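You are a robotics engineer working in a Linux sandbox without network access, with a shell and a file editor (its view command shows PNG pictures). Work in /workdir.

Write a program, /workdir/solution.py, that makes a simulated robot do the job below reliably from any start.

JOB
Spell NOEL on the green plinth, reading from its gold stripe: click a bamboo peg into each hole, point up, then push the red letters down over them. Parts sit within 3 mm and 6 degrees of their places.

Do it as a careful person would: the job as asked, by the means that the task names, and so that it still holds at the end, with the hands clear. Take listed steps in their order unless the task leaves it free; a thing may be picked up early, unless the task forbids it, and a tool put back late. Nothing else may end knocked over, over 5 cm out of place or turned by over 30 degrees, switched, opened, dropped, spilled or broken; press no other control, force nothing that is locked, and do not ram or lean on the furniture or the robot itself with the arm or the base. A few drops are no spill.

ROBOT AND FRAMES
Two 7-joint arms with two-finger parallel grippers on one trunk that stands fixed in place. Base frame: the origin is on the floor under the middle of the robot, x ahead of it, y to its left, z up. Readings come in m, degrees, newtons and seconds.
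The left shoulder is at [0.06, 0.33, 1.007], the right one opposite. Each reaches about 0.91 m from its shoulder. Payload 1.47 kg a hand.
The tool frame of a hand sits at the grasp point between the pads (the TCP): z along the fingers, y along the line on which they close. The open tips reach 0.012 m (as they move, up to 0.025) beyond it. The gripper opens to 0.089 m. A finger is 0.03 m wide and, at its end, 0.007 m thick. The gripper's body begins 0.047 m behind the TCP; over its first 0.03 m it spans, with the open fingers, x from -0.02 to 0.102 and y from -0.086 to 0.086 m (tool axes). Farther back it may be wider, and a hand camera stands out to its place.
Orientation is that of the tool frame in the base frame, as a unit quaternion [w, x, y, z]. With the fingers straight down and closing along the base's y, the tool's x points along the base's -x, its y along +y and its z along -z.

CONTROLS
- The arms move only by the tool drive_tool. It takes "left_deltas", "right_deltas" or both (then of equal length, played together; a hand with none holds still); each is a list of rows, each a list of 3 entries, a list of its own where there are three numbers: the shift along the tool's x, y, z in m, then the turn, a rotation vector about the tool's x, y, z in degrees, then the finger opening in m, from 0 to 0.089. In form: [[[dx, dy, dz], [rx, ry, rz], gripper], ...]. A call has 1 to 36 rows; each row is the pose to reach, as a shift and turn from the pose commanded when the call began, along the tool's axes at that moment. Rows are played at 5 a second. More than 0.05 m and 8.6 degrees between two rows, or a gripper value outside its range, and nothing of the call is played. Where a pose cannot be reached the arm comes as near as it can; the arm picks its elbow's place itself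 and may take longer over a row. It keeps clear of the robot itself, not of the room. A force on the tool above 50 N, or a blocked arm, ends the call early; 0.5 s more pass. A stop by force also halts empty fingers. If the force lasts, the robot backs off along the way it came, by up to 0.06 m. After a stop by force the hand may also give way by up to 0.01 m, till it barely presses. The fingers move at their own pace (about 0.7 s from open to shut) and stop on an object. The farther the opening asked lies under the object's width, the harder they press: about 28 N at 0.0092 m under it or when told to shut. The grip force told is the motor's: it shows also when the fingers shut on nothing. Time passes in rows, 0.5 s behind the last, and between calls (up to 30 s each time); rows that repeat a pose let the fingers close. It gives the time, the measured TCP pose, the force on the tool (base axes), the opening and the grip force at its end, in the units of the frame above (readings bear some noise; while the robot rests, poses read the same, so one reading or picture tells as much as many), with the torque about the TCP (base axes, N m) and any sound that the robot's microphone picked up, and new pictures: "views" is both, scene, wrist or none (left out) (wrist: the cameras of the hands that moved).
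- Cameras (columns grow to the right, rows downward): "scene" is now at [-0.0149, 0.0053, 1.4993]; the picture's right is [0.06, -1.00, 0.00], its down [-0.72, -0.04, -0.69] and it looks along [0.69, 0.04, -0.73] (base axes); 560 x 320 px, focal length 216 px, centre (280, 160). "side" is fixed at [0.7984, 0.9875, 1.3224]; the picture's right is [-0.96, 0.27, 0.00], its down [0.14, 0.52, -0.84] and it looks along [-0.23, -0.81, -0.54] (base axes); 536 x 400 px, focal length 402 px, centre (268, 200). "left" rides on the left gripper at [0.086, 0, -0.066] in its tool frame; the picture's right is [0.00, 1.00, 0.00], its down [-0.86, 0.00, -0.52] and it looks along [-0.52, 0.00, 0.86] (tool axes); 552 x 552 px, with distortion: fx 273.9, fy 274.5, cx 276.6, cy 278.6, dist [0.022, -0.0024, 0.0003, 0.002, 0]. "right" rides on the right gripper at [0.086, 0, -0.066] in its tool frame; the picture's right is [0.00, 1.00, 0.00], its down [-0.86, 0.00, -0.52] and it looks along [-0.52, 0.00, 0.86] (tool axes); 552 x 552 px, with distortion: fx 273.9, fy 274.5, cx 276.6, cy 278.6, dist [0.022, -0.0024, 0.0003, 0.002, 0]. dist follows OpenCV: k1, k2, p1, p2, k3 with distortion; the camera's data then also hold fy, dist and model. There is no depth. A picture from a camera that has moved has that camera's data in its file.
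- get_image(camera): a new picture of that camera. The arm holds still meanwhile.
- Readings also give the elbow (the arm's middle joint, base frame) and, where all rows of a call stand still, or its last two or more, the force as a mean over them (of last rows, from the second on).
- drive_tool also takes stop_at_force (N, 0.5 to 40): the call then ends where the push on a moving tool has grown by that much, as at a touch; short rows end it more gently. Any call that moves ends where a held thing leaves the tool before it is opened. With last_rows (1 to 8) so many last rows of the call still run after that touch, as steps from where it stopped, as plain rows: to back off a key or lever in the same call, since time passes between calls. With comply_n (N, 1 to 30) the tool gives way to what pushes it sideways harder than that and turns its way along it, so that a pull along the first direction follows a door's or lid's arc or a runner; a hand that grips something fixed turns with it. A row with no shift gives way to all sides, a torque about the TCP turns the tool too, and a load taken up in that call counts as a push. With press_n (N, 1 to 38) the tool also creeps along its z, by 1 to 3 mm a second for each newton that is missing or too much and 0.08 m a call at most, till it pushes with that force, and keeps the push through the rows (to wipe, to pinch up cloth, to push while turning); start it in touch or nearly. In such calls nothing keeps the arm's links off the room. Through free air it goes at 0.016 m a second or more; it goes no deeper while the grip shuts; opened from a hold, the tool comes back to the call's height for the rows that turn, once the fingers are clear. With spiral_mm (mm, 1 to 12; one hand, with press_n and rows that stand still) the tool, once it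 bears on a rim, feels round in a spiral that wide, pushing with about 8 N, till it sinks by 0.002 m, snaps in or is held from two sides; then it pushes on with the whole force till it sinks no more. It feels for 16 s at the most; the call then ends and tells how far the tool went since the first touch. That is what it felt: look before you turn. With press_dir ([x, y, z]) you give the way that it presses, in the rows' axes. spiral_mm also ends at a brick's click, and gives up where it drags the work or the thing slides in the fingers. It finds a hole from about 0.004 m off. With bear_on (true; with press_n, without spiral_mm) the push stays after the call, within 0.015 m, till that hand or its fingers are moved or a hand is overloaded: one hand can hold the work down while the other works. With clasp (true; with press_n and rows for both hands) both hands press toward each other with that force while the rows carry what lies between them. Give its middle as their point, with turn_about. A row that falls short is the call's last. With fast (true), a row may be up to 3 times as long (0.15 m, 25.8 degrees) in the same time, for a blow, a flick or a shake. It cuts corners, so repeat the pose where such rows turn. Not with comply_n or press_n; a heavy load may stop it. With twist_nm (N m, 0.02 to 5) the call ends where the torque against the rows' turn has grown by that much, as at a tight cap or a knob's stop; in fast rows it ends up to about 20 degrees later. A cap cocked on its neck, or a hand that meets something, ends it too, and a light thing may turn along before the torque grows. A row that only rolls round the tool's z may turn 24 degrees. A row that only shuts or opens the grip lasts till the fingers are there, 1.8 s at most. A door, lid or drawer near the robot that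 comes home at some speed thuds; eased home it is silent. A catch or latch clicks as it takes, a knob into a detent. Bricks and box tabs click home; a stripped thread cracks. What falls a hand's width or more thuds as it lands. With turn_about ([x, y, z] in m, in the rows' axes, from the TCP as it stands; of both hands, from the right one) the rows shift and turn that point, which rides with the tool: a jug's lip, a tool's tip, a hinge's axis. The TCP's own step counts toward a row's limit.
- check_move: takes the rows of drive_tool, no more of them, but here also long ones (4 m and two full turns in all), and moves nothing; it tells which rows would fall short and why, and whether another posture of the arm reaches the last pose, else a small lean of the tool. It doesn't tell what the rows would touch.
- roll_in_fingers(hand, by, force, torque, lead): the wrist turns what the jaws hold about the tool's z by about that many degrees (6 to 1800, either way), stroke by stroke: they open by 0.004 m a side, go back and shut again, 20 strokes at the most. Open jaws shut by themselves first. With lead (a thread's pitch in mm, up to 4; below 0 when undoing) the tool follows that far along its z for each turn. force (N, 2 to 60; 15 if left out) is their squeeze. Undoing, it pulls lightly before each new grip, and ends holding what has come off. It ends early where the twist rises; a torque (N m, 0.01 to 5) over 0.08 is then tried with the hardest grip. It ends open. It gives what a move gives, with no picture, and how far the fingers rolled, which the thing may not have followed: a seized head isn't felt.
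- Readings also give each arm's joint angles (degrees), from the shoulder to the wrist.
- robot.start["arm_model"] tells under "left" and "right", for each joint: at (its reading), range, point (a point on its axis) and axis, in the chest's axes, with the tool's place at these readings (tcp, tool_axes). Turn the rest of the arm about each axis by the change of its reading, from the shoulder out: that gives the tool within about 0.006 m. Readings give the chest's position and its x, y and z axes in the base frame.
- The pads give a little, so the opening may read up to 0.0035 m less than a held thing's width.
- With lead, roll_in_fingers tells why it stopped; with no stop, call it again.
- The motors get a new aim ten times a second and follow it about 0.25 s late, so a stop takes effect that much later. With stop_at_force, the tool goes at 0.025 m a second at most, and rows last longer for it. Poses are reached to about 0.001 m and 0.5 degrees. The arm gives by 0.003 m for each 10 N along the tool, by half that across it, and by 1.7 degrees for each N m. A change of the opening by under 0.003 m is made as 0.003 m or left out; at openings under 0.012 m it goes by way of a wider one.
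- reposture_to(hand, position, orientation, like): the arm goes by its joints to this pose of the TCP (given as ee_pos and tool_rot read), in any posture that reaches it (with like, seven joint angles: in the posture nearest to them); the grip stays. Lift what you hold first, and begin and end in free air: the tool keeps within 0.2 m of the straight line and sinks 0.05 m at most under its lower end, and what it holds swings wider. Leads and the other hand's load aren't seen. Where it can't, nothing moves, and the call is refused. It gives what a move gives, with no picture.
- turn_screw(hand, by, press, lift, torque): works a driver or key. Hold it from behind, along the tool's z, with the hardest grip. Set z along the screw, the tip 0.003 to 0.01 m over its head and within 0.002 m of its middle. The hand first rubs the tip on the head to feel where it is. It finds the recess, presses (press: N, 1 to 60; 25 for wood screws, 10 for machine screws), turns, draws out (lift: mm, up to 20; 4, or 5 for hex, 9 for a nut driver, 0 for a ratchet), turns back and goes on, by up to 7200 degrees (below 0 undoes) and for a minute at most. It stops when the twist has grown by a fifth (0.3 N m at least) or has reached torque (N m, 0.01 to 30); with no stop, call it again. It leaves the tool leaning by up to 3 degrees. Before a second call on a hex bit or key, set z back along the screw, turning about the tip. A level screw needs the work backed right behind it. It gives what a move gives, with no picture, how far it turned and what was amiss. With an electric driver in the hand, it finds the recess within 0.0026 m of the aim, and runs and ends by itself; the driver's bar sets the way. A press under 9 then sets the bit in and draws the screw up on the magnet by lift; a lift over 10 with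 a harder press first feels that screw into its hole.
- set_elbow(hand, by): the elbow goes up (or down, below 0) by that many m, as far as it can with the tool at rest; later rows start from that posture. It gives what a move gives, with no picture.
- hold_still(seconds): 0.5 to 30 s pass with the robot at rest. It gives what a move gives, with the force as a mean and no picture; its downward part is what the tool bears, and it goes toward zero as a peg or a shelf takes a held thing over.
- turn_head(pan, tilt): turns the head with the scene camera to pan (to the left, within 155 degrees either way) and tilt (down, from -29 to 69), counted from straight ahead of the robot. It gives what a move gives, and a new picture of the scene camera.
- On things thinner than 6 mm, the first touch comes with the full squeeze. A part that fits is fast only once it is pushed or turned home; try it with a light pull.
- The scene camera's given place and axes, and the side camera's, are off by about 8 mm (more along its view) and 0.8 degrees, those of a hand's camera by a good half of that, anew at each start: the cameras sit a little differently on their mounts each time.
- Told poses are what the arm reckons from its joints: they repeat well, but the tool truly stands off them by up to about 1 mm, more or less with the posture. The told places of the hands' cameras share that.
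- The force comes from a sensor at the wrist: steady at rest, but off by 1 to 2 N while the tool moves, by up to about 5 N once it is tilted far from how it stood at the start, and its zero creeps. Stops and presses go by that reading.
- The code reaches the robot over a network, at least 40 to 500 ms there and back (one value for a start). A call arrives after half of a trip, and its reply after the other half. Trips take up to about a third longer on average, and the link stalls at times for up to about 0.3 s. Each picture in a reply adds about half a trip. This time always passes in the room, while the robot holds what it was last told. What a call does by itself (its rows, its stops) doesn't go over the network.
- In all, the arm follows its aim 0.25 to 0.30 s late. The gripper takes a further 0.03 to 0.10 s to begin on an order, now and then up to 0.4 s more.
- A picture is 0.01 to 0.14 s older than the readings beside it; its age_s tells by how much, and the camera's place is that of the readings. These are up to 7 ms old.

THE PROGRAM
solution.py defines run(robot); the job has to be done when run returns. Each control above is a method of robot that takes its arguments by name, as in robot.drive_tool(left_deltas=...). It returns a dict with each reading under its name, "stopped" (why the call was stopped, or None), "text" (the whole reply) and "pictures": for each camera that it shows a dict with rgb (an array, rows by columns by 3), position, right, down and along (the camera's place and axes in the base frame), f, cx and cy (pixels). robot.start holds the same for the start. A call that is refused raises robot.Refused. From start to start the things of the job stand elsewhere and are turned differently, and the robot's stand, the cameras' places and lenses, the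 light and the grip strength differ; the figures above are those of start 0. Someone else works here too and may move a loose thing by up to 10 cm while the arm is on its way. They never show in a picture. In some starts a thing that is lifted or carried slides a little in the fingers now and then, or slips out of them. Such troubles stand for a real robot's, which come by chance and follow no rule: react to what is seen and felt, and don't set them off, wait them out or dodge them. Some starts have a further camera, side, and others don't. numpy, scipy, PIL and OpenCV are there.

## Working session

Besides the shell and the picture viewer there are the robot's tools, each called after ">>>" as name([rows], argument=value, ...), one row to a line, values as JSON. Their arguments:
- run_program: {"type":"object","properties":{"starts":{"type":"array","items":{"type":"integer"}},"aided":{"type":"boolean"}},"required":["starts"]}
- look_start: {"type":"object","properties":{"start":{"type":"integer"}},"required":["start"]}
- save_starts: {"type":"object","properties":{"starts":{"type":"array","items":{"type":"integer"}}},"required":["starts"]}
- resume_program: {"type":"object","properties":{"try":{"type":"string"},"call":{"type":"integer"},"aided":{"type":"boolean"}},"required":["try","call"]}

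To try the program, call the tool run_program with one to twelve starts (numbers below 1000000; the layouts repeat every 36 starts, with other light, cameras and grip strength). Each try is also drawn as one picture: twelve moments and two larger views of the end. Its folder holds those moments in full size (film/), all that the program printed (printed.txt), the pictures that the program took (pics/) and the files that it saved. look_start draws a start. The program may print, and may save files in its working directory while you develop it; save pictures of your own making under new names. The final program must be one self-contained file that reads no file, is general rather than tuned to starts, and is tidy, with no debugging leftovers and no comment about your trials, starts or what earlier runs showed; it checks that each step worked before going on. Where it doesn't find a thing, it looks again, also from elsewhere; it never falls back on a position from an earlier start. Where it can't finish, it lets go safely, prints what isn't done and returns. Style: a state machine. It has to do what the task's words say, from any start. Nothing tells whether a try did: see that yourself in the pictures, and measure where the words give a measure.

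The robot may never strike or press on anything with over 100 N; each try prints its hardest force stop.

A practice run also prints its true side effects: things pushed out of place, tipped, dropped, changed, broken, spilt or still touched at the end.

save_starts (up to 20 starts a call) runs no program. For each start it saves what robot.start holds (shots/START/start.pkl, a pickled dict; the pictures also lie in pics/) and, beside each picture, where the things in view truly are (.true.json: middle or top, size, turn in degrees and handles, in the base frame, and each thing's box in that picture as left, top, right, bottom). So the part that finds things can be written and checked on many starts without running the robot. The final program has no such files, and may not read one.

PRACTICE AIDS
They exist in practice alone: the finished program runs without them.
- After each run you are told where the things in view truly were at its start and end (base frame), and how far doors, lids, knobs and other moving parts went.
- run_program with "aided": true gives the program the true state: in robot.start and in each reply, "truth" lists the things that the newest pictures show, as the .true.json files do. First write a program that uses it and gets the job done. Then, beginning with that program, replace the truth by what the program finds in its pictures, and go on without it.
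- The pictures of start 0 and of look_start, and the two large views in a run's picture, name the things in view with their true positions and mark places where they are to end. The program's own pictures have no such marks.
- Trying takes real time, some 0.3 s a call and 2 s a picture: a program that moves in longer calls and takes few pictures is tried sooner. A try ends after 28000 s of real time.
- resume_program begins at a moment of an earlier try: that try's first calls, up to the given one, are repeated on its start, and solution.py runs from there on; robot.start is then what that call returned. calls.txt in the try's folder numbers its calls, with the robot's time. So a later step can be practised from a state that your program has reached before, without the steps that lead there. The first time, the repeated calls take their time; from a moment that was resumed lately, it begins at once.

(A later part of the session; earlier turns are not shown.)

```bash
cd /workdir && cat src/i_scene.py
```

```text
# ---------------------------------------------------------------------------- what is known of the table

class Scene:
    """Where the plinth, the letters and the pegs are, and where they can be put."""

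    def __init__(self, arms):
        self.arms, self.plinth = arms, None
        self.letters, self.pegs = {}, []
        self.seated = set()                     # letters on their pegs; lifted again, they would take the plinth along
        self.lost = dict.fromkeys(LETTERS)      # letters to look for, and where they were last
        self.peg_last_seen = None
        self.kit = self.clutter = Relief(0.0)
        self.blamed = []                        # arms and tool poses at which something went wrong

    @property
    def top(self):
        return self.plinth[2, 3]

    def set_plinth(self, plinth):
        self.plinth, self.kit = plinth, kit_relief(plinth)

    def shift(self, by):
        """The board has slid, with all that is on it."""
        self.set_plinth(pose(by) @ self.plinth)
        for thing, frame in [*self.things(Shape), *self.things(Peg)]:
            self.put(thing, pose(by) @ frame)

    def local(self, points):
        return apply(inverse(self.plinth), points)

    def seats(self, shape):
        """The poses in which a letter reads right; the O does either way round."""
        return [self.plinth @ shape.seat @ turn for turn in shape.look_alikes if turn[2, 2] > 0]

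    def nearest_seat(self, shape):
        return min(self.seats(shape), key=lambda seat: apart(seat, self.letters[shape])[1])

    def is_on_pegs(self, shape):
        step = inverse(self.nearest_seat(shape)) @ self.letters[shape]
        return np.abs(apply(step, shape.foot) - shape.foot).max() < 0.012 and np.linalg.norm(turn_of(step)) < 20

    def sits_right(self, shape):
        """Whether a letter that is on its pegs is also straight and all the way down."""
        step = inverse(self.nearest_seat(shape)) @ self.letters[shape]
        return step[2, 3] < 1.5 * MM and np.linalg.norm(turn_of(step)) < 3.5

    def things(self, kind, without=None):
        pairs = self.letters.items() if kind is Shape else [(peg, peg.frame) for peg in self.pegs]
        return [pair for pair in pairs if pair[0] is not without]

    def frame_of(self, thing):
        return thing.frame if isinstance(thing, Peg) else self.letters[thing]

    def put(self, thing, frame):
        if isinstance(thing, Peg):
            thing.frame = frame
        else:
            self.letters[thing] = frame
            self.lost.pop(thing, None)

    def lose(self, thing):
        if isinstance(thing, Peg):
            self.pegs.remove(thing)
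            self.peg_last_seen = thing.frame[:3, 3]
        else:
            self.lost[thing] = self.letters.pop(thing)[:3, 3]
            self.seated.discard(thing)

    def obstacles(self, without=None):
        """The kit with the things on it; a letter that is lost might stand anywhere."""
        top = USUAL_TOP if self.plinth is None else self.top
        ground = Relief(top + BOARD + LETTER_SIZE[2] + 0.005) if self.lost else self.kit
        return ground.plus([apply(frame, thing.surface) for kind in (Shape, Peg)
                            for thing, frame in self.things(kind, without)])

    def relief(self, without=None):
        return Relief(np.maximum(self.obstacles(without).heights, self.clutter.heights))

    def evidence(self, views, thing):
        return Evidence(views, 'bamboo' if isinstance(thing, Peg) else 'red', self.things(type(thing), thing))

    @property
    def open_holes(self):
        return [hole for hole in range(len(HOLES)) if all(peg.hole != hole for peg in self.pegs)]

    def free_spots(self, without):
        """A few points on each end of the board, those with the most room around them first."""
        obstacles, ranked = self.obstacles(without), []
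        for side in (1, -1):
            spots = apply(self.plinth, [[side * x, y, BOARD] for x in (0.24, 0.28, 0.32)
                                        for y in (-0.125, -0.08, -0.035, 0.01)])
            room = sum(obstacles.under(spots, berth) < self.top + BOARD + MM for berth in (0.03, 0.045, 0.06, 0.08))
            ranked += sorted(zip(-room, range(len(spots)), spots))[:6]
        return [spot for room, _, spot in sorted(ranked, key=lambda entry: entry[:2]) if room]

    def resting_places(self, shape, rests, ends_only=False):
        """Free places on the board for a letter, in each of some ways of resting."""
        spots = [(side * x, y) for side in (1, -1) for x in (235, 280, 325) for y in (-125, -80, -35, 10)]
        spots += [] if ends_only else [(x, -76) for x in range(-180, 181, 60)]
        obstacles, places = self.obstacles(shape), []
        for rest, yaw in itertools.product(rests, range(0, 360, 30)):
            height = np.abs(rest[2]) @ LETTER_SIZE / 2
            frames = pose([[x * MM, y * MM, BOARD + height] for x, y in spots], rot(Z, yaw) @ rest)
            for frame in frames:
                points = apply(frame, shape.sparse)
                if (kit_levels(points * [1.015, 1.04, 1]) == BOARD).all():
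                    points = apply(self.plinth, points)
                    if obstacles.under(points, 0.012).max() < self.top + BOARD + MM:
                        crowded = obstacles.under(points, 0.04).max() > self.top + 0.005
                        places.append(Place(self.plinth @ frame, [0.025 * Z], 0.2 * crowded))
        return places

    def way_to_seat(self, shape):
        """Ways from a seat with their costs; between seated neighbours a letter comes from the front."""
        above, front = 0.032 * Z, -0.062 * self.plinth[:3, 1]
        number = LETTERS.index(shape)
        if self.seated & set(LETTERS[max(number - 1, 0):number] + LETTERS[number + 1:number + 2]):
            return [([above, above + front], 0.0), ([above], 0.8)]
        return [([above], 0.0)]

    def letter_sources(self, shape):
        """A letter that stands on an edge may be taken with a lean: it tips into the grip."""
        frame = self.letters[shape]
        x, y, z = self.local(frame[:3, 3])
        if abs(x) < 0.2 and abs(y) < 0.04 and z > 0.045:
            ways = self.way_to_seat(shape)
        else:
            ways = [([0.025 * Z], 0.0)]
        leans = (0, 5, -5, 10, -10, 20, -20, 30, -30) if abs(frame[2, 1]) < 0.3 else (0,)
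        pivot, edge = pose(frame[:3, 3] + 0.02 * Z), unit(np.cross(frame[:3, 1], Z))
        return [Place(pivot @ pose(rotation=rot(edge, lean)) @ inverse(pivot) @ frame, way,
                      cost + abs(lean) / 8 + 3 * (abs(lean) > 10), exacting=lean != 0)
                for lean in leans for way, cost in ways]

    def leaning(self, frame, lean):
        """Where the arm is too short for a letter that is upright on the plinth, its top leans toward the reader."""
        return self.plinth @ pose(rotation=rot(X, lean)) @ inverse(self.plinth) @ frame

    def letter_goals(self, shape):
        return [Place(self.leaning(seat, lean), way, cost + 1.5 * (lean / 5) ** 1.5, exacting=True, home=True)
                for seat in self.seats(shape) for lean in (0, 5, 10) for way, cost in self.way_to_seat(shape)]

    def plan(self, thing, grasps, sources, stages, goals, held):
        """The cost and the first move of a plan; `held` is the arm and the grasp that have the thing already."""
        if not goals:
            return np.inf, None
        if held:
            arm, grasp = held
            grasps, sources = [grasp, *grasps], [Place(arm.commanded @ inverse(grasp.tool), [])]
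        planner = Planner(self.arms, thing, grasps, sources, stages, goals,
                          self.obstacles(thing), self.clutter, self.blamed)
        if held:
            planner.begin_in_hand(arm)
        return planner.plan()

    def plan_letter(self, shape, staging, held=None):
        """To the letter's seat; with `staging`, by way of the board if that is easier."""
        upward = self.letters[shape][2, :3]
        rests = [np.eye(3), *(rest for rest in RESTS[2:] if rest[2] @ upward > 0.5 or upward[2] < -0.5)]
        stages = self.resting_places(shape, rests) if staging else []
        return self.plan(shape, letter_grasps(shape), self.letter_sources(shape), stages, self.letter_goals(shape), held)

    def plan_aside(self, shape, held=None, suits=lambda frame: True):
        """To an end of the board, upright if that can be."""
        nearest = max(RESTS, key=lambda rest: rest[2] @ self.letters[shape][2, :3])
        goals = self.resting_places(shape, [np.eye(3)], ends_only=True)
        if nearest is not RESTS[0]:
            goals += [replace(place, cost=place.cost + 2) for place in self.resting_places(shape, [nearest], True)]
        goals = [goal for goal in goals if suits(goal.frame)]
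        return self.plan(shape, letter_grasps(shape), self.letter_sources(shape), [], goals, held)

    def plan_truing(self, shape):
        """For a letter on its pegs: a grip turns it straight, the finger tips press it down."""
        seat, frame = self.nearest_seat(shape), self.letters[shape]
        upright = pose(apply(frame, -shape.foot) - apply(seat, -shape.foot)) @ seat
        turned = abs(turn_of(inverse(seat) @ frame)[2]) > 3 and len(shape.holes) == 1
        places = [Place(self.leaning(upright, lean), [], lean / 5, home=True) for lean in (0, 5)[:1 + turned]]
        return self.plan(shape, letter_grasps(shape) if turned else letter_presses(shape), places, [], places, None)

    def in_hole(self, hole, depth=HOLE_DEPTH):
        """The pose of a peg that stands so deep in a hole."""
        return self.plinth @ pose(HOLES[hole] + Z * (PEG_LENGTH - depth))

    def plan_press(self, peg, grasps):
        """For a peg that stands in its hole."""
        up = (peg.frame[2, 3] - self.in_hole(peg.hole)[2, 3]) * Z
        sources = [Place(pose(peg.frame[:3, 3], turn[:3, :3]), []) for turn in PEG_TURNS]
        goals = [Place(pose(-up) @ source.frame, [up], home=True, hole=peg.hole) for source in sources]
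        return self.plan(peg, grasps, sources, [], goals, None)

    def peg_places(self, peg, standing):
        """Free places on the board for a peg."""
        if standing:
            return [Place(pose(spot + Z * PEG_LENGTH) @ turn, [0.022 * Z], number / 20)
                    for number, spot in enumerate(self.free_spots(peg)) for turn in PEG_TURNS]
        return [Place(peg_at(spot + Z * PEG_RADIUS, turn[:3, 0]), [0.03 * Z], 0.5)
                for spot in self.free_spots(peg) for turn in PEG_TURNS[::2]]

    def plan_peg(self, peg, holes, held=None):
        """Into one of the holes, as far as it goes without a press.

        Only a deep grasp is firm enough for that, so a lying peg is first stood up on the board.
        """
        if not peg.standing:
            middle, axis = apply(peg.frame, peg.foot / 2), peg.frame[:3, 2]
            if abs(axis[2]) < 0.08:
                middle[2] += np.clip(self.kit.under(middle, 0) + PEG_RADIUS - middle[2], 0, 2 * MM)
                axis = unit(axis * [1, 1, 0])
            source = Place(peg_at(middle, axis), [0.03 * Z])
            return self.plan(peg, lying_peg_grasps() + wall_grasps(source.frame, self.plinth), [source],
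                             self.peg_places(peg, False), self.peg_places(peg, True), held)
        cover = self.obstacles(peg).under(apply(self.plinth, HOLES), 0.008) - self.top
        goals = [Place(self.in_hole(hole, 0.012) @ turn, [0.024 * Z], exacting=True, hole=hole)
                 for hole in holes if cover[hole] < MM for turn in PEG_TURNS]
        sources = [Place(peg.frame @ turn, [0.022 * Z]) for turn in PEG_TURNS]
        if peg.rim is not None:
            return self.plan(peg, standing_peg_grasps(22), sources, [], goals, held)
        grasps = standing_peg_grasps(22) + standing_peg_grasps(12, False, 0.009)
        return self.plan(peg, grasps, sources, self.peg_places(peg, True), goals, held)


class Eyes:
    """Takes pictures, and puts the hand cameras where they are needed."""

    ELBOW_ROOM = 0.23

    def __init__(self, robot, readings, scene):
        self.robot, self.readings, self.scene, self.arms = robot, readings, scene, scene.arms
        self.views = []                         # the pictures since anything last moved

    def other(self, arm):
        return self.arms[arm is self.arms[0]]

    def nearer_arm(self, target):
        return min(self.arms, key=lambda arm: np.linalg.norm(arm.model.shoulder - target))

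    def picture(self, arm):
        self.readings.update(self.robot.get_image(camera=arm.side))
        self.views.append(View(self.readings['pictures'][arm.side], self.arms, arm))
        return self.views[-1]

    def go_to_view(self, arm, target, heading, pitch, distance, roll=None, keep_off=()):
        """Aim a camera at a target from about this direction, clear of some postures of the other arm."""
        relief = self.scene.relief()
        for tool, posture in itertools.islice(viewpoints(arm, target, heading, pitch, distance, roll, relief), 4):
            links = arm.model.links(posture)
            if all(gap_between(links, chain) > self.ELBOW_ROOM for chain in keep_off):
                if not keep_off and gap_between(links, self.other(arm).links) < self.ELBOW_ROOM + 0.05:
                    self.park(self.other(arm))
                try:
                    arm.open_to(WIDE_OPEN)
                    travel(arm, tool, relief, posture)
                    return True
                except Trouble:
                    continue
        return False

    def look(self, arm, target, heading, pitch, distance, roll=None):
        """A picture of a target, or None; the heading counts outward from the shoulder's line to it."""
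        heading = heading_of(target - arm.model.shoulder) + arm.outward * heading
        if self.go_to_view(arm, target, heading, pitch, distance, roll and roll * arm.outward):
            return self.picture(arm)
        return None

    def park(self, arm):
        """Draw a hand back to its own side, with its camera on the table."""
        middle = self.scene.plinth[:3, 3] if self.scene.plinth is not None else np.array([0.7, 0.0, USUAL_TOP])
        sight = middle - [0.27, middle[1] + 0.42 * arm.outward, 1.08]
        if not self.go_to_view(arm, middle, heading_of(sight), 35, np.linalg.norm(sight), 0,
                               keep_off=[self.other(arm).links[:2]]):
            raise Trouble(f'the {arm.side} hand cannot be drawn back')

    def post_observer(self, move):
        """Put the idle hand out of a move's way, and if possible where it sees the move's end."""
        arm, target = self.other(move.arm), move.target.frame[:3, 3]
        chains = [move.arm.links, *(move.arm.model.links(posture) for posture in move.trail[::2])]
        sight = target - apply(arm.tool, CAMERA_PLACE)
        aimed = unit(sight) @ arm.tool[:3, :3] @ rot(Y, -CAMERA_AIM)[:, 2] > 0.87 and np.linalg.norm(sight) < 0.5
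        clear = min(gap_between(arm.links, chain) for chain in chains) > self.ELBOW_ROOM
        if clear and arm.width > 0.08 and (aimed or move.target.hole is not None):
            return
        for heading, pitch, distance in ((40, 25, 0.33), (55, 25, 0.4), (55, 30, 0.5), (60, 30, 0.65)):
            if move.target.hole is None and \
                    self.go_to_view(arm, target, -arm.outward * heading, pitch, distance, keep_off=chains):
                return
        self.park(arm)
```

```bash
cd /workdir && sed -n 1,360p src/j_job.py
```

```text
# ---------------------------------------------------------------------------- the job

State = enum.Enum('State', """FIND_PLINTH SURVEY CHOOSE FIND_LETTERS CHECK_ENDS FIND_PEGS APPROACH GRIP CARRY
                              CHECK_GRIP AIM_PEG ENTER_HOLE SINK_PEG PRESS_PEG PUSH_LETTER PRESS_LETTER SET_DOWN
                              LET_GO INSPECT_PEGS INSPECT_SIGN RECOVER PUT_AWAY FINISH DONE""")


class Job:
    """The state machine: each state is the method of its name, and gives the next state."""

    MOST_TROUBLES, MOST_MOVES, MOST_SEARCHES = 25, 60, 12
    ON_POINTS = 0.017                           # a letter that stays so high rests on the pegs' points
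    STILL = np.zeros((12, 2))                   # ways to stir a peg, in mm ahead and aside
    SPIRAL = np.array([(0.6 + row / 20) * np.array([1.3, 0.8]) * (rot(Z, 40 * row) @ X)[:2] for row in range(36)])
    PEG_TRIES = np.array([0 * X, *(rot(Z, angle) @ X * 2.8 * MM for angle in (0, 180, 60, 240, 120, 300))])
    LETTER_TRIES = np.array([(0, 0, 0), (0, 2, 0), (0, -2, 0), (3.5, 0, 0), (-3.5, 0, 0)]) * MM
    ROCKING = np.array([(3 * math.sin(row * math.pi / 12), 0.8 * math.sin(row * math.pi / 2)) for row in range(25)])

    def __init__(self, robot):
        self.robot, self.readings = robot, dict(robot.start)
        self.arms = [Arm(robot, self.readings, side) for side in ('left', 'right')]
        self.scene = Scene(self.arms)
        self.eyes = Eyes(robot, self.readings, self.scene)
        self.thing = self.move = None           # what is being moved, and how
        self.holding = self.pegs_inspected = False
        self.unsure_ends = set()                # letters that may be the other way up
        self.askew = set()                      # letters that are on their pegs, but don't sit right
        self.tries = collections.Counter()

    def run(self):
        state = State.FIND_PLINTH
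        while state is not State.DONE:
            try:
                state = getattr(self, state.name.lower())()
            except (Trouble, self.robot.Refused) as trouble:
                print(f'{state.name}: {trouble}')
                state = State.RECOVER if self.may_try('trouble', self.MOST_TROUBLES) else State.FINISH

    def may_try(self, what, limit):
        self.tries[what] += 1
        return self.tries[what] <= limit

    def may_repeat(self, what, limit):
        """The same, counted anew for each move."""
        return self.may_try((self.tries['move'], what), limit)

    # ------------------------------------------------------------------------ looking

    def find_plinth(self):
        """Find the plinth roughly: in the first pictures, else with the hands aside and the head turned."""
        if not self.may_try(State.FIND_PLINTH, 5):
            return State.FINISH
        pictures = self.robot.start['pictures']
        if self.tries[State.FIND_PLINTH] > 1:
            for arm in self.arms:
                self.eyes.park(arm)
            pan = (0, 25, -25, 0)[self.tries[State.FIND_PLINTH] - 2]
            self.readings.update(self.robot.turn_head(pan=pan, tilt=45))
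            views = [View(self.readings['pictures']['scene'], self.arms), *map(self.eyes.picture, self.arms)]
        else:
            views = [View(pictures['scene'], self.arms), *(View(pictures[a.side], self.arms, a) for a in self.arms)]
        plinth = spot_plinth(views)
        if plinth is None:
            return State.FIND_PLINTH
        self.scene.set_plinth(plinth)
        return State.SURVEY

    def survey(self):
        """Look all over the table with both hands; the holes give the plinth's pose and the cameras' mounts."""
        scene, eyes, sightings = self.scene, self.eyes, []
        eyes.views = []
        for arm in self.arms:
            for aside, *aim in ((0, -45, 45, 0.32, 0), (0, 0, 70, 0.24, -70), (0, 20, 70, 0.24, -170),
                                (0, 50, 45, 0.32, -170), (0.3, 40, 40, 0.32), (0.31, -40, 40, 0.32)):
                view = eyes.look(arm, apply(scene.plinth, [-arm.outward * aside, -0.04, 0]), *aim)
                match = view and match_holes(view, scene.plinth)
                if match:
                    sightings.append((view, *match[:2]))
                    if len(sightings) == 1:
                        scene.set_plinth(match[2])
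            if sum(view.carrier is arm for view, _, _ in sightings) < 2:
                print(f'The {arm.side} camera does not find the holes.')
                return State.FIND_PLINTH
        plinth, residual = calibrate(sightings, scene.plinth, self.arms)
        if residual > 0.4:
            print('The sightings of the holes do not agree.')
            return State.FIND_PLINTH
        for view in eyes.views:
            view.recalibrated()
        scene.set_plinth(plinth)
        scene.clutter = Relief(0.0).plus([find_clutter(eyes.views, plinth)])
        self.spot_standing_pegs(eyes.views)
        return State.CHOOSE

    def spot_standing_pegs(self, views):
        """Add the pegs that the views show in the rack or in the plinth's holes."""
        scene = self.scene
        for peg in [*(Peg(pose(slot + Z * RACK_SHOWING), slot[2]) for slot in apply(scene.plinth, RACK_HOLES)),
                    *(Peg(scene.in_hole(hole, 0.01), scene.top, hole) for hole in scene.open_holes)]:
            if len(scene.pegs) < len(HOLES) and all(apart(peg.frame, other.frame)[0] > 0.01 for other in scene.pegs):
                evidence = scene.evidence(views, peg)
                frame = evidence.refine(peg, peg.frame, UPRIGHT)
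                if evidence.fits(peg, frame, 0.35) and np.linalg.norm((frame - peg.frame)[:2, 3]) < 3 * MM:
                    scene.pegs.append(peg)
                    if peg.hole is not None:
                        peg.frame = frame

    def look_around(self, target, distance, round_):
        """Three pictures of a place; each round takes them from other sides."""
        arm, self.eyes.views = self.eyes.nearer_arm(target), self.eyes.views[-3:]
        for heading, pitch in ((-60, 40), (0, 70), (60, 40)) if round_ % 2 else ((-100, 55), (0, 35), (100, 55)):
            self.eyes.look(arm, target, heading, pitch, distance)

    def sweep(self, round_):
        """A place to search: the middle of the board first, then farther out on both sides."""
        return apply(self.scene.plinth, [(0, -0.3, 0.3, -0.5, 0.5)[round_ % 5], -0.05, BOARD])

    def find_letters(self):
        """Find the lost letters in the pictures at hand, or take more."""
        scene, middle = self.scene, self.scene.plinth[:3, 3]
        sure, doubtful = {}, {}
        if len(self.eyes.views) >= 3:
            sure, doubtful = find_letters(self.eyes.views, list(scene.lost), scene.things(Shape),
                                          middle + [-0.25, -0.65, TABLE], middle + [0.28, 0.65, 0.14], scene.top)
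        for shape, frame in sure.items():
            scene.put(shape, frame)
            self.tries[shape, 'search'] = 0
            if len(shape.look_alikes) > 1 and not self.settle_ends(shape, self.eyes.views):
                if abs(frame[2, 2]) > 0.9:
                    scene.put(shape, max(frame @ shape.look_alikes, key=lambda turned: turned[2, 2]))
                else:
                    self.unsure_ends.add(shape)
        for shape, last_seen in list(scene.lost.items())[:1]:
            if not self.may_try((shape, 'search'), self.MOST_SEARCHES):
                print(f'The {shape.name} cannot be found.')
                del scene.lost[shape]
                break
            round_ = self.tries[shape, 'search']
            if shape in doubtful and round_ % 3:
                self.look_around(doubtful[shape][:3, 3], 0.24, round_)
            else:
                self.look_around(last_seen if round_ == 1 and last_seen is not None else self.sweep(round_), 0.3, round_)
        return State.CHOOSE

    def settle_ends(self, shape, views):
        """Turn a letter's pose the way round in which its holes are at its foot; False if no end was seen."""
        ways = self.scene.letters[shape] @ shape.look_alikes[:2]
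        lead, others = 0.0, self.scene.things(Shape, shape)
        for view, (sign, frame) in itertools.product(views, zip((1, -1), ways)):
            contrast = hole_contrast(view, shape, frame, others)
            lead += 0 if contrast is None else sign * (contrast - 0.3)
        if abs(lead) > 0.1:
            self.scene.put(shape, ways[int(lead < 0)])
        return abs(lead) > 0.1

    def check_ends(self):
        """Look at the ends of a letter that reads the same both ways up."""
        shape = self.unsure_ends.pop()
        if shape not in self.scene.letters:
            return State.CHOOSE
        ways = self.scene.letters[shape] @ shape.look_alikes[:2]
        arm, views = self.eyes.nearer_arm(ways[0, :3, 3]), []
        ways = sorted(ways, key=lambda frame: -frame[:3, 2] @ unit(frame[:3, 3] - arm.model.shoulder))
        for (turn, distance), frame in itertools.product(((0, 0.17), (25, 0.14), (-25, 0.2)), ways):
            end = apply(frame, -Z * LETTER_SIZE[2] / 2)
            pitch = max(slant_of(frame[:3, 2]) - 90, 30)
            if self.eyes.go_to_view(arm, end, heading_of(frame[:3, 2]) + turn, pitch, distance):
                views.append(self.eyes.picture(arm))
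                if not self.measure(shape, views[-1:], AT_REST) or self.settle_ends(shape, views):
                    break
        return State.CHOOSE

    def measure(self, thing, views, hold):
        """Bring a thing's pose up to date; if the views show that it has gone, it is lost."""
        evidence = self.scene.evidence(views, thing)
        frame = evidence.refine(thing, self.scene.frame_of(thing), hold)
        misfit = evidence.misfit(thing, frame)
        if misfit is not None and misfit > thing.tolerance * (1 + (thing in self.scene.seated)):
            print(f'The {thing.name} is not where it was.')
            self.scene.lose(thing)
            self.eyes.views = list(views)
            return False
        if misfit is not None:
            self.scene.put(thing, frame)
        return True

    def letters_stay(self, views):
        """Whether the loose letters that the views show from near by are still about where they were."""
        scene = self.scene
        for shape, frame in scene.things(Shape, self.thing):
            near = [view for view in views if np.linalg.norm(view.camera[:3, 3] - frame[:3, 3]) < 0.5]
            misfit = None if shape in scene.seated else scene.evidence(near, shape).misfit(shape, frame)
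            if misfit is not None and misfit > 0.4 and self.may_try((shape, 'moved'), 4):
                print(f'The {shape.name} has been moved.')
                scene.lose(shape)
                self.eyes.views = list(views)
        return not scene.lost

    def find_pegs(self):
        """Find the lost pegs in the pictures at hand, or take more: near ones where something shows."""
        scene, views, leads = self.scene, self.eyes.views[-6:], []
        if len(views) >= 3:
            self.spot_standing_pegs(views)
            found, leads = find_pegs(views, scene.pegs, scene.plinth, min(self.tries[State.FIND_PEGS] / 4, 1))
            found = [peg for peg in found if self.may_try(tuple(peg.frame[:3, 3].round(2)), 4)]
            scene.pegs += found[:len(HOLES) - len(scene.pegs)]
        if len(scene.pegs) == len(HOLES):
            self.tries[State.FIND_PEGS] = 0
        elif self.may_try(State.FIND_PEGS, self.MOST_SEARCHES):
            round_ = self.tries[State.FIND_PEGS]
            lead = next((lead for lead in leads if self.may_repeat(tuple(lead.round(2)), 2)), None)
            if lead is not None:
                self.look_around(lead, 0.15, round_)
            elif round_ == 1 and scene.peg_last_seen is not None:
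                self.look_around(scene.peg_last_seen * [1, 1, 0] + Z * scene.top, 0.22, round_)
            else:
                self.look_around(self.sweep(round_), 0.26, round_)
        return State.CHOOSE

    def inspect_pegs(self):
        """See from two sides that each peg stands in its hole, and all the way down."""
        scene = self.scene
        views = [view for arm in self.arms
                 if (view := self.eyes.look(arm, apply(scene.plinth, [-0.07 * arm.outward, 0, 0.01]), -5, 30, 0.25))]
        covered = [hole for shape in scene.seated for hole in shape.holes]
        self.pegs_inspected = True
        for peg in [peg for peg in scene.pegs if peg.hole not in covered]:
            if self.measure(peg, views, UPRIGHT) and peg.showing > PEG_LENGTH - HOLE_DEPTH + 2.5 * MM:
                print(f'The peg in hole {peg.hole + 1} stands proud.')
                peg.home = not self.may_try(('proud', peg.hole), 2)
        self.letters_stay(views)
        return State.CHOOSE

    def inspect_sign(self):
        """See from two sides and from above that each letter sits in its place."""
        scene, target = self.scene, apply(self.scene.plinth, Z * 0.05)
        looks = [(self.arms[0], target, 0, 75, 0.28), *((arm, target, -10, 25, 0.3) for arm in self.arms)]
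        views = [view for look in looks if (view := self.eyes.look(*look))]
        seated = set(scene.seated)
        scene.seated = {shape for shape in seated if self.measure(shape, views, ANYHOW) and scene.is_on_pegs(shape)}
        self.askew = {shape for shape in scene.seated if not scene.sits_right(shape)}
        return State.FINISH if scene.seated == seated and not self.askew else State.CHOOSE

    # ------------------------------------------------------------------------ deciding

    def choose(self):
        """What is unknown comes first, then the pegs, then the letters."""
        scene = self.scene
        self.thing = self.move = None
        scene.seated |= {shape for shape in scene.letters if not scene.open_holes and scene.is_on_pegs(shape)}
        if scene.lost:
            return State.FIND_LETTERS
        if self.unsure_ends:
            return State.CHECK_ENDS
        if len(scene.pegs) < len(HOLES) and self.tries[State.FIND_PEGS] <= self.MOST_SEARCHES:
            return State.FIND_PEGS
        if not all(peg.home for peg in scene.pegs):
            plans = itertools.chain(self.peg_plans(), self.clearing_plans())
        elif scene.open_holes:
            return State.FINISH
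        elif not self.pegs_inspected:
            return State.INSPECT_PEGS
        elif scene.seated != set(scene.letters):
            plans = self.letter_plans()
        elif self.askew:
            plans = ((shape, scene.plan_truing(shape)[1]) for shape in LETTERS
                     if shape in self.askew and self.may_try((shape, 'truing'), 3))
        else:
            return State.INSPECT_SIGN
        self.thing, self.move = next((plan for plan in plans if plan[1]), (None, None))
        return State.APPROACH if self.move and self.may_try('move', self.MOST_MOVES) else State.FINISH

    def peg_plans(self):
        """A peg in a hole is pressed with the finger tips and in the grip by turns; only the grip frees a jam.

        Stray pegs come next.  Those in the rack go to the open holes in the same order, or else to any of them.
        """
        scene = self.scene
        for peg in scene.pegs:
            if peg.hole is not None and not peg.home:
                grip_first = self.tries['press', peg.hole] % 2 or peg.showing > PEG_LENGTH - 0.009
                for grasps in (finger_presses(), standing_peg_grasps(14))[::-1 if grip_first else 1]:
                    yield peg, scene.plan_press(peg, grasps)[1]
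        loose = sorted((peg for peg in scene.pegs if peg.hole is None), key=lambda peg: scene.local(peg.frame[:3, 3])[0])
        choices = [(peg, scene.open_holes) for peg in loose if peg.rim is None]
        choices += [(peg, [hole]) for peg, hole in zip(loose, scene.open_holes) if peg.rim is not None]
        choices += [(peg, scene.open_holes) for peg in loose if peg.rim is not None]
        for peg, holes in choices:
            yield peg, scene.plan_peg(peg, holes)[1]

    def clearing_plans(self):
        """Letters that are in the way of the pegs go farther off, the nearest first."""
        scene = self.scene
        wanted = [peg.frame[:3, 3] for peg in scene.pegs if not peg.home]
        wanted += [scene.in_hole(hole)[:3, 3] for hole in scene.open_holes]

        def gap(frame):
            return np.linalg.norm(frame[:3, 3] - wanted, axis=1).min()

        for shape, frame in sorted(scene.letters.items(), key=lambda pair: gap(pair[1])):
            if shape not in scene.seated and gap(frame) < 0.2 and self.may_try((shape, 'aside'), 3):
                yield shape, scene.plan_aside(shape, suits=lambda place: gap(place) > gap(frame) + 0.04)[1]

    def letter_plans(self):
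        """The letter that is easiest to seat comes first; before it, any that seated letters would hem in."""
        scene = self.scene
        loose = [shape for shape in LETTERS if shape in scene.letters and shape not in scene.seated]
        near = [shape for shape in loose if (np.abs(scene.local(scene.letters[shape][:3, 3])[:2]) < [0.2, 0.11]).all()]
        for shapes, staging in itertools.product((near, [shape for shape in loose if shape not in near]), (False, True)):
            plans = [(*scene.plan_letter(shape, staging), shape) for shape in shapes]
            for cost, move, shape in sorted(plans, key=lambda plan: plan[0]):
                if staging or cost < 2 * Planner.REGRASP:
                    yield shape, move

    def replan_in_hand(self, grasp):
        """Go on with the thing as it now sits in the fingers."""
        scene, thing, held = self.scene, self.thing, (self.move.arm, grasp)
        scene.put(thing, self.move.arm.commanded @ inverse(grasp.tool))
        if isinstance(thing, Peg):
            wanted = [hole for hole in scene.open_holes if hole == self.move.target.hole]
            move = scene.plan_peg(thing, wanted, held)[1] or scene.plan_peg(thing, scene.open_holes, held)[1]
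        else:
            move = self.pegs_inspected and scene.plan_letter(thing, True, held)[1] or scene.plan_aside(thing, held)[1]
        if not move:
            print(f'There is no way on with the {thing.name} as it sits in the fingers.')
            return State.PUT_AWAY
        self.move = move
        self.eyes.post_observer(move)
        return State.CARRY

    # ------------------------------------------------------------------------ moving things

    def blame(self, tool):
        self.scene.blamed.append((self.move.arm, tool))

    def approach(self):
        """Bring the open hand before the thing, and see that the thing is still there."""
        scene, move, arm, thing = self.scene, self.move, self.move.arm, self.thing
        self.eyes.post_observer(move)
        arm.open_to(move.grasp.opening)
        try:
            travel(arm, move.ready, scene.relief(), move.trail[0])
        except Trouble:
            self.blame(move.pick)
            raise
        views = [self.eyes.picture(arm)]
        if not self.letters_stay(views):
            return State.CHOOSE
        before = scene.frame_of(thing)
        hold = AT_REST if isinstance(thing, Shape) or thing.rim is None else FAST if thing.hole is None else UPRIGHT
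        if thing not in scene.seated and not self.measure(thing, views, hold):
            return State.CHOOSE
        distance, angle = apart(before, scene.frame_of(thing))
        if distance > 6 * MM or angle > 6:
            return State.CHOOSE
        move.source = replace(move.source, frame=scene.frame_of(thing) @ inverse(before) @ move.source.frame)
        if not arm.can_follow(move.path):
            self.blame(move.drop)
            return State.CHOOSE
        if move.grasp.opening:
```

```bash
cd /workdir && sed -n 361,700p src/j_job.py; cat dev/t72.py dev/o_wall.py
```

```text
            return State.GRIP
        return State.PRESS_PEG if isinstance(thing, Peg) else State.PRESS_LETTER

    def grip(self):
        """Reach around the thing and shut the fingers."""
        move, arm = self.move, self.move.arm
        self.eyes.views = []
        try:
            if isinstance(self.thing, Peg) and not self.thing.standing:
                arm.move(glide_through([arm.commanded, move.ready, raised(move.pick, 3 * MM)], 0.01), stop_at_force=6)
                if move.grasp.sidle:
                    wall = arm.commanded @ pose(X * move.grasp.sidle)
                    arm.drive([*glide(arm.commanded, wall, step=MM), wall], touching=True, stop_at_force=2)
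                arm.touch_down(raised(arm.commanded, -5 * MM), 2)
            else:
                arm.move(glide_through([arm.commanded, move.ready, move.pick], 0.01), stop_at_force=6)
            arm.open_to(0.0)
            if not self.has_hold():
                raise Trouble(f'the fingers shut to {arm.width / MM:.0f} mm')
        except Trouble:
            self.blame(move.pick)
            arm.open_to(move.grasp.opening)
            arm.move_to(backed(arm.commanded, move.grasp.run_up))
            self.scene.lose(self.thing)
            raise
        self.holding = True
        if self.thing in self.scene.seated:
            return State.PRESS_LETTER
        return State.SINK_PEG if isinstance(self.thing, Peg) and self.thing.hole is not None else State.CARRY

    def has_hold(self):
        grasp = self.move.grasp
        return 0.6 * grasp.width < self.move.arm.width < grasp.span + 2 * MM

    def carry(self):
        """Take the thing to where it is checked before it is put in its place."""
        move = self.move
        if isinstance(self.thing, Peg):
            self.thing.rim = None
        move.arm.move([*glide_through(move.way_out, 0.01), *move.carry])
        return State.CHECK_GRIP

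    def measure_slip(self, views):
        """How the held thing has slid and turned between the pads, as a pose in the tool's frame."""
        arm, grasp, thing = self.move.arm, self.move.grasp, self.thing
        evidence, tool = self.scene.evidence(views, thing), arm.tool
        held = np.diag([1, min(arm.width / grasp.span, 1), 1, 1]) @ inverse(grasp.tool)
        hold = stiffness((0.02, MM, 0.02), (0.7, 25, 0.7), tool[:3, :3])
        frame = evidence.refine(thing, tool @ held, hold)
        if not evidence.fits(thing, frame, thing.tolerance / 2):
            pivot = pose(Z * (finger_reach(arm.width) - 0.012))
            slips = [pivot @ pose(np.array([x, 0, z]) * MM, rot(Y, angle)) @ inverse(pivot)
                     for angle in (0, -20, 20, -45, 45, -80, 80) for x, z in ((0, 0), (0, 18), (18, 0), (-18, 0))]
            frame = evidence.best(thing, [frame, *(tool @ slips @ held)], hold)
        if not evidence.fits(thing, frame, thing.tolerance):
            print(f'The {thing.name} in the hand is not seen well.')
            return np.eye(4)
        slip = inverse(tool) @ frame @ inverse(held)
        return pose(slip[:3, 3] * [1, 0, 1], rot(Y, turn_of(slip)[1]))

    def present_grasp(self):
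        """The grasp as it is now.  A small slide of a letter, which the pictures overrate, only corrects the aim."""
        arm, grasp, thing = self.move.arm, self.move.grasp, self.thing
        if not self.has_hold():
            raise Trouble(f'the {thing.name} has left the fingers')
        if isinstance(thing, Peg):
            return grasp
        tool = grasp.tool @ inverse(self.measure_slip([self.eyes.picture(each) for each in self.arms]))
        self.eyes.views = []
        moved = apply(grasp.tool @ inverse(tool), thing.foot) - thing.foot
        if np.linalg.norm(moved) < 6 * MM and apart(tool, grasp.tool)[1] < 5:
            return replace(grasp, tool=pose(moved * [-0.6, -0.6, 0]) @ grasp.tool)
        print(f'The {thing.name} has slid in the fingers.')
        return replace(grasp, tool=tool)

    def check_grip(self):
        """See how the thing sits in the fingers, and plan anew if it has slid."""
        move, grasp = self.move, self.present_grasp()
        distance, angle = apart(grasp.tool, move.grasp.tool)
        if distance > 4 * MM or angle > 1 or not move.arm.is_at(move.way_in[0], 6 * MM):
            return self.replan_in_hand(grasp) if self.may_repeat('replan', 5) else State.PUT_AWAY
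        move.grasp = grasp
        if move.target.hole is not None:
            return State.AIM_PEG
        return State.PUSH_LETTER if move.target.home else State.SET_DOWN

    def aim_peg(self):
        """See the peg's foot and its hole in one picture, and correct the grasp by what is amiss.

        Along the line of sight the picture tells nothing; there the foot's height does, once it has been felt.
        """
        move, arm, peg, scene = self.move, self.move.arm, self.thing, self.scene
        view, frame = self.eyes.picture(arm), arm.tool @ inverse(move.grasp.tool)
        self.eyes.views = []
        foot, hole = apply(frame, peg.foot), apply(scene.plinth, HOLES[move.target.hole])
        sight = unit(foot - view.camera[:3, 3])
        tries = self.tries[self.tries['move'], 'enter']
        if slant_of(-sight) < 32:
            last, now = self.PEG_TRIES.take([max(tries - 1, 0), tries], axis=0, mode='wrap')
            move.grasp = replace(move.grasp, tool=pose(now - last) @ move.grasp.tool)
            return State.ENTER_HOLE
        seen_foot, as_foot = locate_end(view, foot, frame[:3, 2], FOOT, 0.012)
        if as_foot < 0.82:
            print('The peg has slid far in the fingers.')
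            return State.PUT_AWAY
        seen_hole, as_hole = locate_hole(view, hole)
        astray = (seen_hole - hole) * (as_hole > 0.8)
        if np.linalg.norm(astray) > 5 * MM:
            scene.shift(astray)
            move.target = replace(move.target, frame=pose(astray) @ move.target.frame)
            astray = 0
        spread = np.diag([9, 9, 0.25] if tries else [1.5, 1.5, 1])
        across = np.eye(3) - np.outer(sight, sight)
        shift = spread @ across @ np.linalg.solve(across @ spread @ across + 0.1 * np.eye(3),
                                                  across @ (seen_foot - foot - astray))
        swing = np.cross(shift, Z) @ arm.tool[:3, 1]
        swing = math.degrees((swing - np.clip(swing, *np.array([-1, 1]) * (1.5 if tries else 3) * MM)) / 0.026)
        frame = pose(foot + shift, rot(arm.tool[:3, 1], swing)) @ pose(-foot) @ frame
        move.grasp = replace(move.grasp, tool=inverse(frame) @ arm.tool)
        return State.ENTER_HOLE

    def peg_depth(self):
        """How far the foot of the peg in the hand is under the plinth's top."""
        return self.scene.top - apply(self.move.arm.tool @ inverse(self.move.grasp.tool), self.thing.foot)[2]

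    def enter_hole(self):
        """Lower the peg gently; where it meets the plinth's top, feel round for the hole, and then aim again."""
        move, arm = self.move, self.move.arm
        arm.move_to(raised(move.way_in[0], -6 * MM), step=0.005)
        lag = (arm.commanded - arm.tool)[:3, 3] * [1, 1, 0]
        arm.touch_down(pose(lag) @ move.drop, 3)
        if self.peg_depth() < 2.5 * MM:
            arm.press(4, 3, self.SPIRAL)
        if 2.5 * MM < self.peg_depth() < 5 * MM:
            arm.press(7, 1.5, self.STILL[:6])
        if self.peg_depth() > 4.5 * MM:
            return State.SINK_PEG
        move.grasp = replace(move.grasp, tool=raised(move.grasp.tool, -self.peg_depth()))
        arm.drive(glide(arm.commanded, raised(arm.commanded, 5 * MM), step=0.003), touching=True)
        arm.move_to(move.way_in[0], step=0.005)
        if self.may_repeat('enter', len(self.PEG_TRIES) - 1):
            return State.AIM_PEG
        print('The peg does not go into its hole.')
        return State.PUT_AWAY

    def sink_peg(self):
        """Take the peg down to where it has to click, rocking it if it jams.  Drawn out, it would lift the plinth."""
        move, arm, peg, scene = self.move, self.move.arm, self.thing, self.scene
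        for stirring in (self.STILL[:6], self.ROCKING, self.ROCKING * [-1.3, 1]):
            if self.peg_depth() < 0.009 and arm.tool[2, 3] > move.drop[2, 3] + MM:
                arm.press(7, 2.5 if stirring.any() else 1.5, stirring)
        peg.hole, peg.rim = move.target.hole, scene.top
        peg.frame = scene.in_hole(peg.hole, min(self.peg_depth(), 0.013))
        return State.PRESS_PEG if move.target.home else State.LET_GO

    def press_peg(self):
        """Press a peg that stands in its hole until it clicks; it does so only while nothing pushes it aside."""
        move, arm, peg = self.move, self.move.arm, self.thing
        clicks = arm.clicks
        if not self.holding:
            arm.move_to(raised(move.pick, 8 * MM), step=0.008)
            if not arm.touch_down(raised(move.pick, move.drop[2, 3] - move.pick[2, 3] - 5 * MM), 2)['stopped']:
                self.scene.lose(peg)
                arm.move_to(move.ready, step=0.01)
                raise Trouble('the fingers do not meet the peg')
        for give, stirring in ((1.5, self.STILL), (4, self.ROCKING)):
            if arm.clicks == clicks:
                arm.press(20 if self.holding else 25, give, stirring)
        depth = self.peg_depth()
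        if not self.holding:
            arm.press(1, 1.5, self.STILL[:8])
        peg.clicked |= arm.clicks > clicks or not self.holding and depth > HOLE_DEPTH - MM
        peg.home = peg.clicked or not self.may_try(('press', peg.hole), 6)
        peg.frame = self.scene.in_hole(peg.hole, HOLE_DEPTH if peg.home else min(depth, 0.012))
        self.pegs_inspected = False
        return State.LET_GO

    def push_down(self, drop):
        """Push a letter down to a pose of the tool, and tell how far it stays short; a mere jolt doesn't end it."""
        arm = self.move.arm
        arm.move_to(raised(drop, 0.026))
        goal = pose((arm.commanded - arm.tool)[:3, 3] * [1, 1, 0]) @ raised(drop, -3 * MM)
        for push in range(4):
            arm.drive(glide(arm.commanded, goal, step=0.004), touching=True, stop_at_force=12)
            short = arm.tool[2, 3] - drop[2, 3]
            if short < 4 * MM or push and short > self.ON_POINTS or arm.read('contact_force')[2] > 18:
                break
        return short

    def push_letter(self):
        """Push the letter down over its pegs; while their points miss its holes, try a little to each side."""
        move, arm, shape = self.move, self.move.arm, self.thing
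        arm.move(glide_through([arm.commanded, *move.way_in[:-1]], 0.02))
        for aside in self.LETTER_TRIES:
            short = self.push_down(pose(self.scene.plinth[:3, :3] @ aside) @ move.drop)
            if short < self.ON_POINTS:
                break
        if 5 * MM < short < self.ON_POINTS:
            arm.press(15, 3, self.STILL[:8])
            short = arm.tool[2, 3] - move.drop[2, 3]
        if short > 0.012:
            print(f'The {shape.name} does not go down over its pegs.')
            self.blame(move.drop)
            arm.move(glide_through([arm.commanded, *move.way_in[-2::-1]], 0.01))
            if not self.may_try((shape, 'push'), 1):
                self.tries[shape, 'push'], self.pegs_inspected = 0, False
                self.unsure_ends.update([shape] * (len(shape.look_alikes) > 1))
            return self.replan_in_hand(self.present_grasp())
        self.scene.put(shape, move.target.frame)
        self.scene.seated.add(shape)
        return State.LET_GO

    def press_letter(self):
        """Press a letter that is on its pegs right down, and ease its top over to where it belongs."""
        move, arm, shape, scene = self.move, self.move.arm, self.thing, self.scene
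        self.askew.discard(shape)
        if not self.holding:
            arm.move_to(raised(move.pick, 8 * MM), step=0.008)
            arm.touch_down(raised(move.pick, -0.01), 2)
        arm.press(15, 3, self.STILL, (scene.nearest_seat(shape) - move.source.frame)[:3, 3] * [1, 1, 0] * (not self.holding))
        arm.press(1, 1.5, self.STILL[:6])
        return State.LET_GO

    def set_down(self):
        """Lower the thing until it rests on the board."""
        move, arm = self.move, self.move.arm
        arm.move_to(raised(move.drop, 0.012), step=0.006, stop_at_force=4)
        arm.touch_down(raised(move.drop, -3 * MM), 3)
        self.scene.put(self.thing, move.target.frame)
        return State.LET_GO

    def let_go(self):
        """Open, draw back, and see how the thing has come to rest."""
        move, arm, thing = self.move, self.move.arm, self.thing
        arm.open_to(move.grasp.opening)
        self.holding = False
        arm.move_to(backed(arm.commanded, move.grasp.run_up), step=0.015)
        if isinstance(thing, Shape):
            views = [self.eyes.picture(each) for each in self.arms]
            if self.measure(thing, views, ANYHOW if move.target.home else AT_REST) and move.target.home:
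                self.scene.put(thing, self.scene.nearest_seat(thing))
            self.letters_stay(views)
        elif thing.hole is None:
            self.measure(thing, [self.eyes.picture(arm)], AT_REST)
        return State.CHOOSE

    # ------------------------------------------------------------------------ when things go wrong

    def recover(self):
        """Go on with what is still in the hand; what has left it has to be found again."""
        if not self.holding:
            return State.CHOOSE
        if self.thing in self.scene.seated:
            return State.LET_GO
        if self.has_hold() and self.may_repeat('recover', 3):
            return self.replan_in_hand(self.present_grasp())
        return State.PUT_AWAY

    def put_away(self):
        """Take what is in the hand to a free part of the board, and let go of it there."""
        scene, arm, grasp = self.scene, self.move.arm, self.move.grasp
        if self.has_hold() and self.may_repeat('put away', 1):
            body = np.vstack([hand_points(round(arm.width, 3)), apply(inverse(grasp.tool), self.thing.sparse)])
            relief = scene.relief(self.thing)
            for spot in scene.free_spots(self.thing):
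                goal = pose(spot - Z * (body @ arm.commanded[2, :3]).min() + Z * 0.02, arm.commanded[:3, :3])
                path = next(routes(arm, arm.commanded, goal, body, relief), None)
                if path is not None and len(arm.model.follow(arm.posture, [*path, raised(goal, -0.03)])):
                    arm.move(path)
                    break
        self.empty_hand()
        return State.CHOOSE

    def empty_hand(self):
        """Lower what is in the hand until it touches something, and let go there."""
        if self.holding:
            arm, grasp = self.move.arm, self.move.grasp
            self.holding = False
            self.scene.put(self.thing, arm.tool @ inverse(grasp.tool))
            self.scene.lose(self.thing)
            self.eyes.views = []
            if self.has_hold():
                floor = raised(arm.commanded, self.scene.top + TABLE - arm.commanded[2, 3])
                arm.drive(glide(arm.commanded, floor, step=0.005), touching=True, stop_at_force=3)
                arm.open_to(grasp.opening)
                arm.move_to(backed(arm.commanded, grasp.run_up))

    def finish(self):
        """Take the hands clear, and tell what isn't done."""
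        for step in (self.empty_hand, *(functools.partial(self.eyes.park, arm) for arm in self.arms)):
            try:
                step()
            except (Trouble, self.robot.Refused) as trouble:
                print(f'FINISH: {trouble}')
        filled = [peg.hole for peg in self.scene.pegs if peg.clicked]
        undone = [f'no peg is clicked into hole {hole + 1}' for hole in range(len(HOLES)) if hole not in filled]
        undone += [f'the {shape.name} is not on its pegs' for shape in LETTERS if shape not in self.scene.seated]
        undone += [f'the {shape.name} does not sit quite right' for shape in LETTERS if shape in self.askew]
        print('Not done: ' + '; '.join(undone) + '.' if undone else 'NOEL stands on its pegs.')
        return State.DONE


def run(robot):
    Job(robot).run()
# replay of the peg search episodes
from lib import *
import lib
if len(sys.argv)>2: exec(open(sys.argv[2]).read(),vars(lib))
tot=collections.Counter(); row=[]
for f in sorted(glob.glob(f'/workdir/eps/{sys.argv[1]}.pkl')):
    E=pickle.load(open(f,'rb')); P=E['P']; known=[]; loose=[]
    for v in E['V']: v.rgb=np.float32(v.rgb)
    for t in E['pegs']:
        l=apply(inverse(P),np.array(t['centre']))
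        if t['tilt']<12 and np.abs(HOLES[:,:2]-l[:2]).max(1).min()<.004 and l[2]<.014: known.append(Peg(pose(np.array(t['centre'])+Z*.019),P[2,3]))
        elif t['tilt']<12 and np.abs(RACK_HOLES[:,:2]-l[:2]).max(1).min()<.004: known.append(Peg(pose(np.array(t['centre'])+Z*.019),P[2,3]-.012))
        else: loose.append(t)
    res=''; 
    for r,n in enumerate(E['rounds'][1:],1):
        V=[v for v in E['V'] if v.n<=n][-6:]
        if len(V)<3: res+='_'; continue
        found,leads=lib.find_pegs(V,known,P,min(r/4,1))
        err=lambda c:min([np.linalg.norm(c-t['centre']) for t in loose],default=1)*1e3
        e=[err(apply(p.frame,p.foot/2)) for p in found]
        bad=[x for x in e if x>5]; tot['false']+=len(bad)
        if bad: res+='F%.0f'%bad[0]
        if len(bad)<len(e):
            p=found[int(np.argmin(e))]; t=min(loose,key=lambda t:np.linalg.norm(apply(p.frame,p.foot/2)-t['centre']))
            res+=' %.1fmm t%.0f/%.0f h%.0f'%(min(e),slant_of(p.frame[:3,2]),t['tilt'],heading_of(p.frame[:3,2])*(t['tilt']>20)); tot[r]+=1; break
        res+='l' if leads and err(leads[0])<10 else 'L' if any(err(c)<10 for c in leads) else 'x' if leads else '.'
    else: tot['none']+=1
    row.append(os.path.basename(f)[:-4].replace('start','')+':'+res)
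print(' | '.join(row)); print(dict(tot))
PEGS_ONLY=True
_instrument=instrument
def instrument(job,tape,log):
    rng=np.random.default_rng(zlib.crc32(tape.start['pictures']['scene']['rgb'].tobytes())); n=[0]; carry0=job.carry
    def carry():
        m=job.move
        if job.thing.name=='peg' and job.thing.rim is not None and m.target.hole in (2,3,4) and n[0]<2:
            n[0]+=1; job.thing.rim=None
            m.arm.move([*glide_through(m.way_out,0.01),*m.carry])
            at=job.scene.local(apply(m.arm.commanded@inverse(m.grasp.tool),job.thing.foot))
            want=np.array([at[0]+rng.uniform(-.01,.02), rng.uniform(-.048,-.038), rng.uniform(0,.008)])
            step=job.scene.plinth[:3,:3]@(want-at)
            m.arm.move_to(pose(step*[1,1,0])@m.arm.commanded); m.arm.move_to(pose(step*[0,0,1])@m.arm.commanded)
            foot=pose(apply(job.scene.plinth,want)); tip=rot(job.scene.plinth[:3,:3]@rot(Z,rng.uniform(-25,25))@Y,rng.choice([-1,1])*rng.uniform(14,22))
            try: m.arm.move_to(foot@pose(rotation=tip)@inverse(foot)@m.arm.commanded)
            except Trouble: pass
            log('  !! FORCED DROP peg'); m.arm.open_to(.03); m.arm.robot.hold_still(seconds=.5); m.arm.move_to(raised(m.arm.commanded,.05)); m.arm.open_to(0.); raise Trouble('forced drop')
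        return carry0()
    job.carry=carry
    _instrument(job,tape,log)
```

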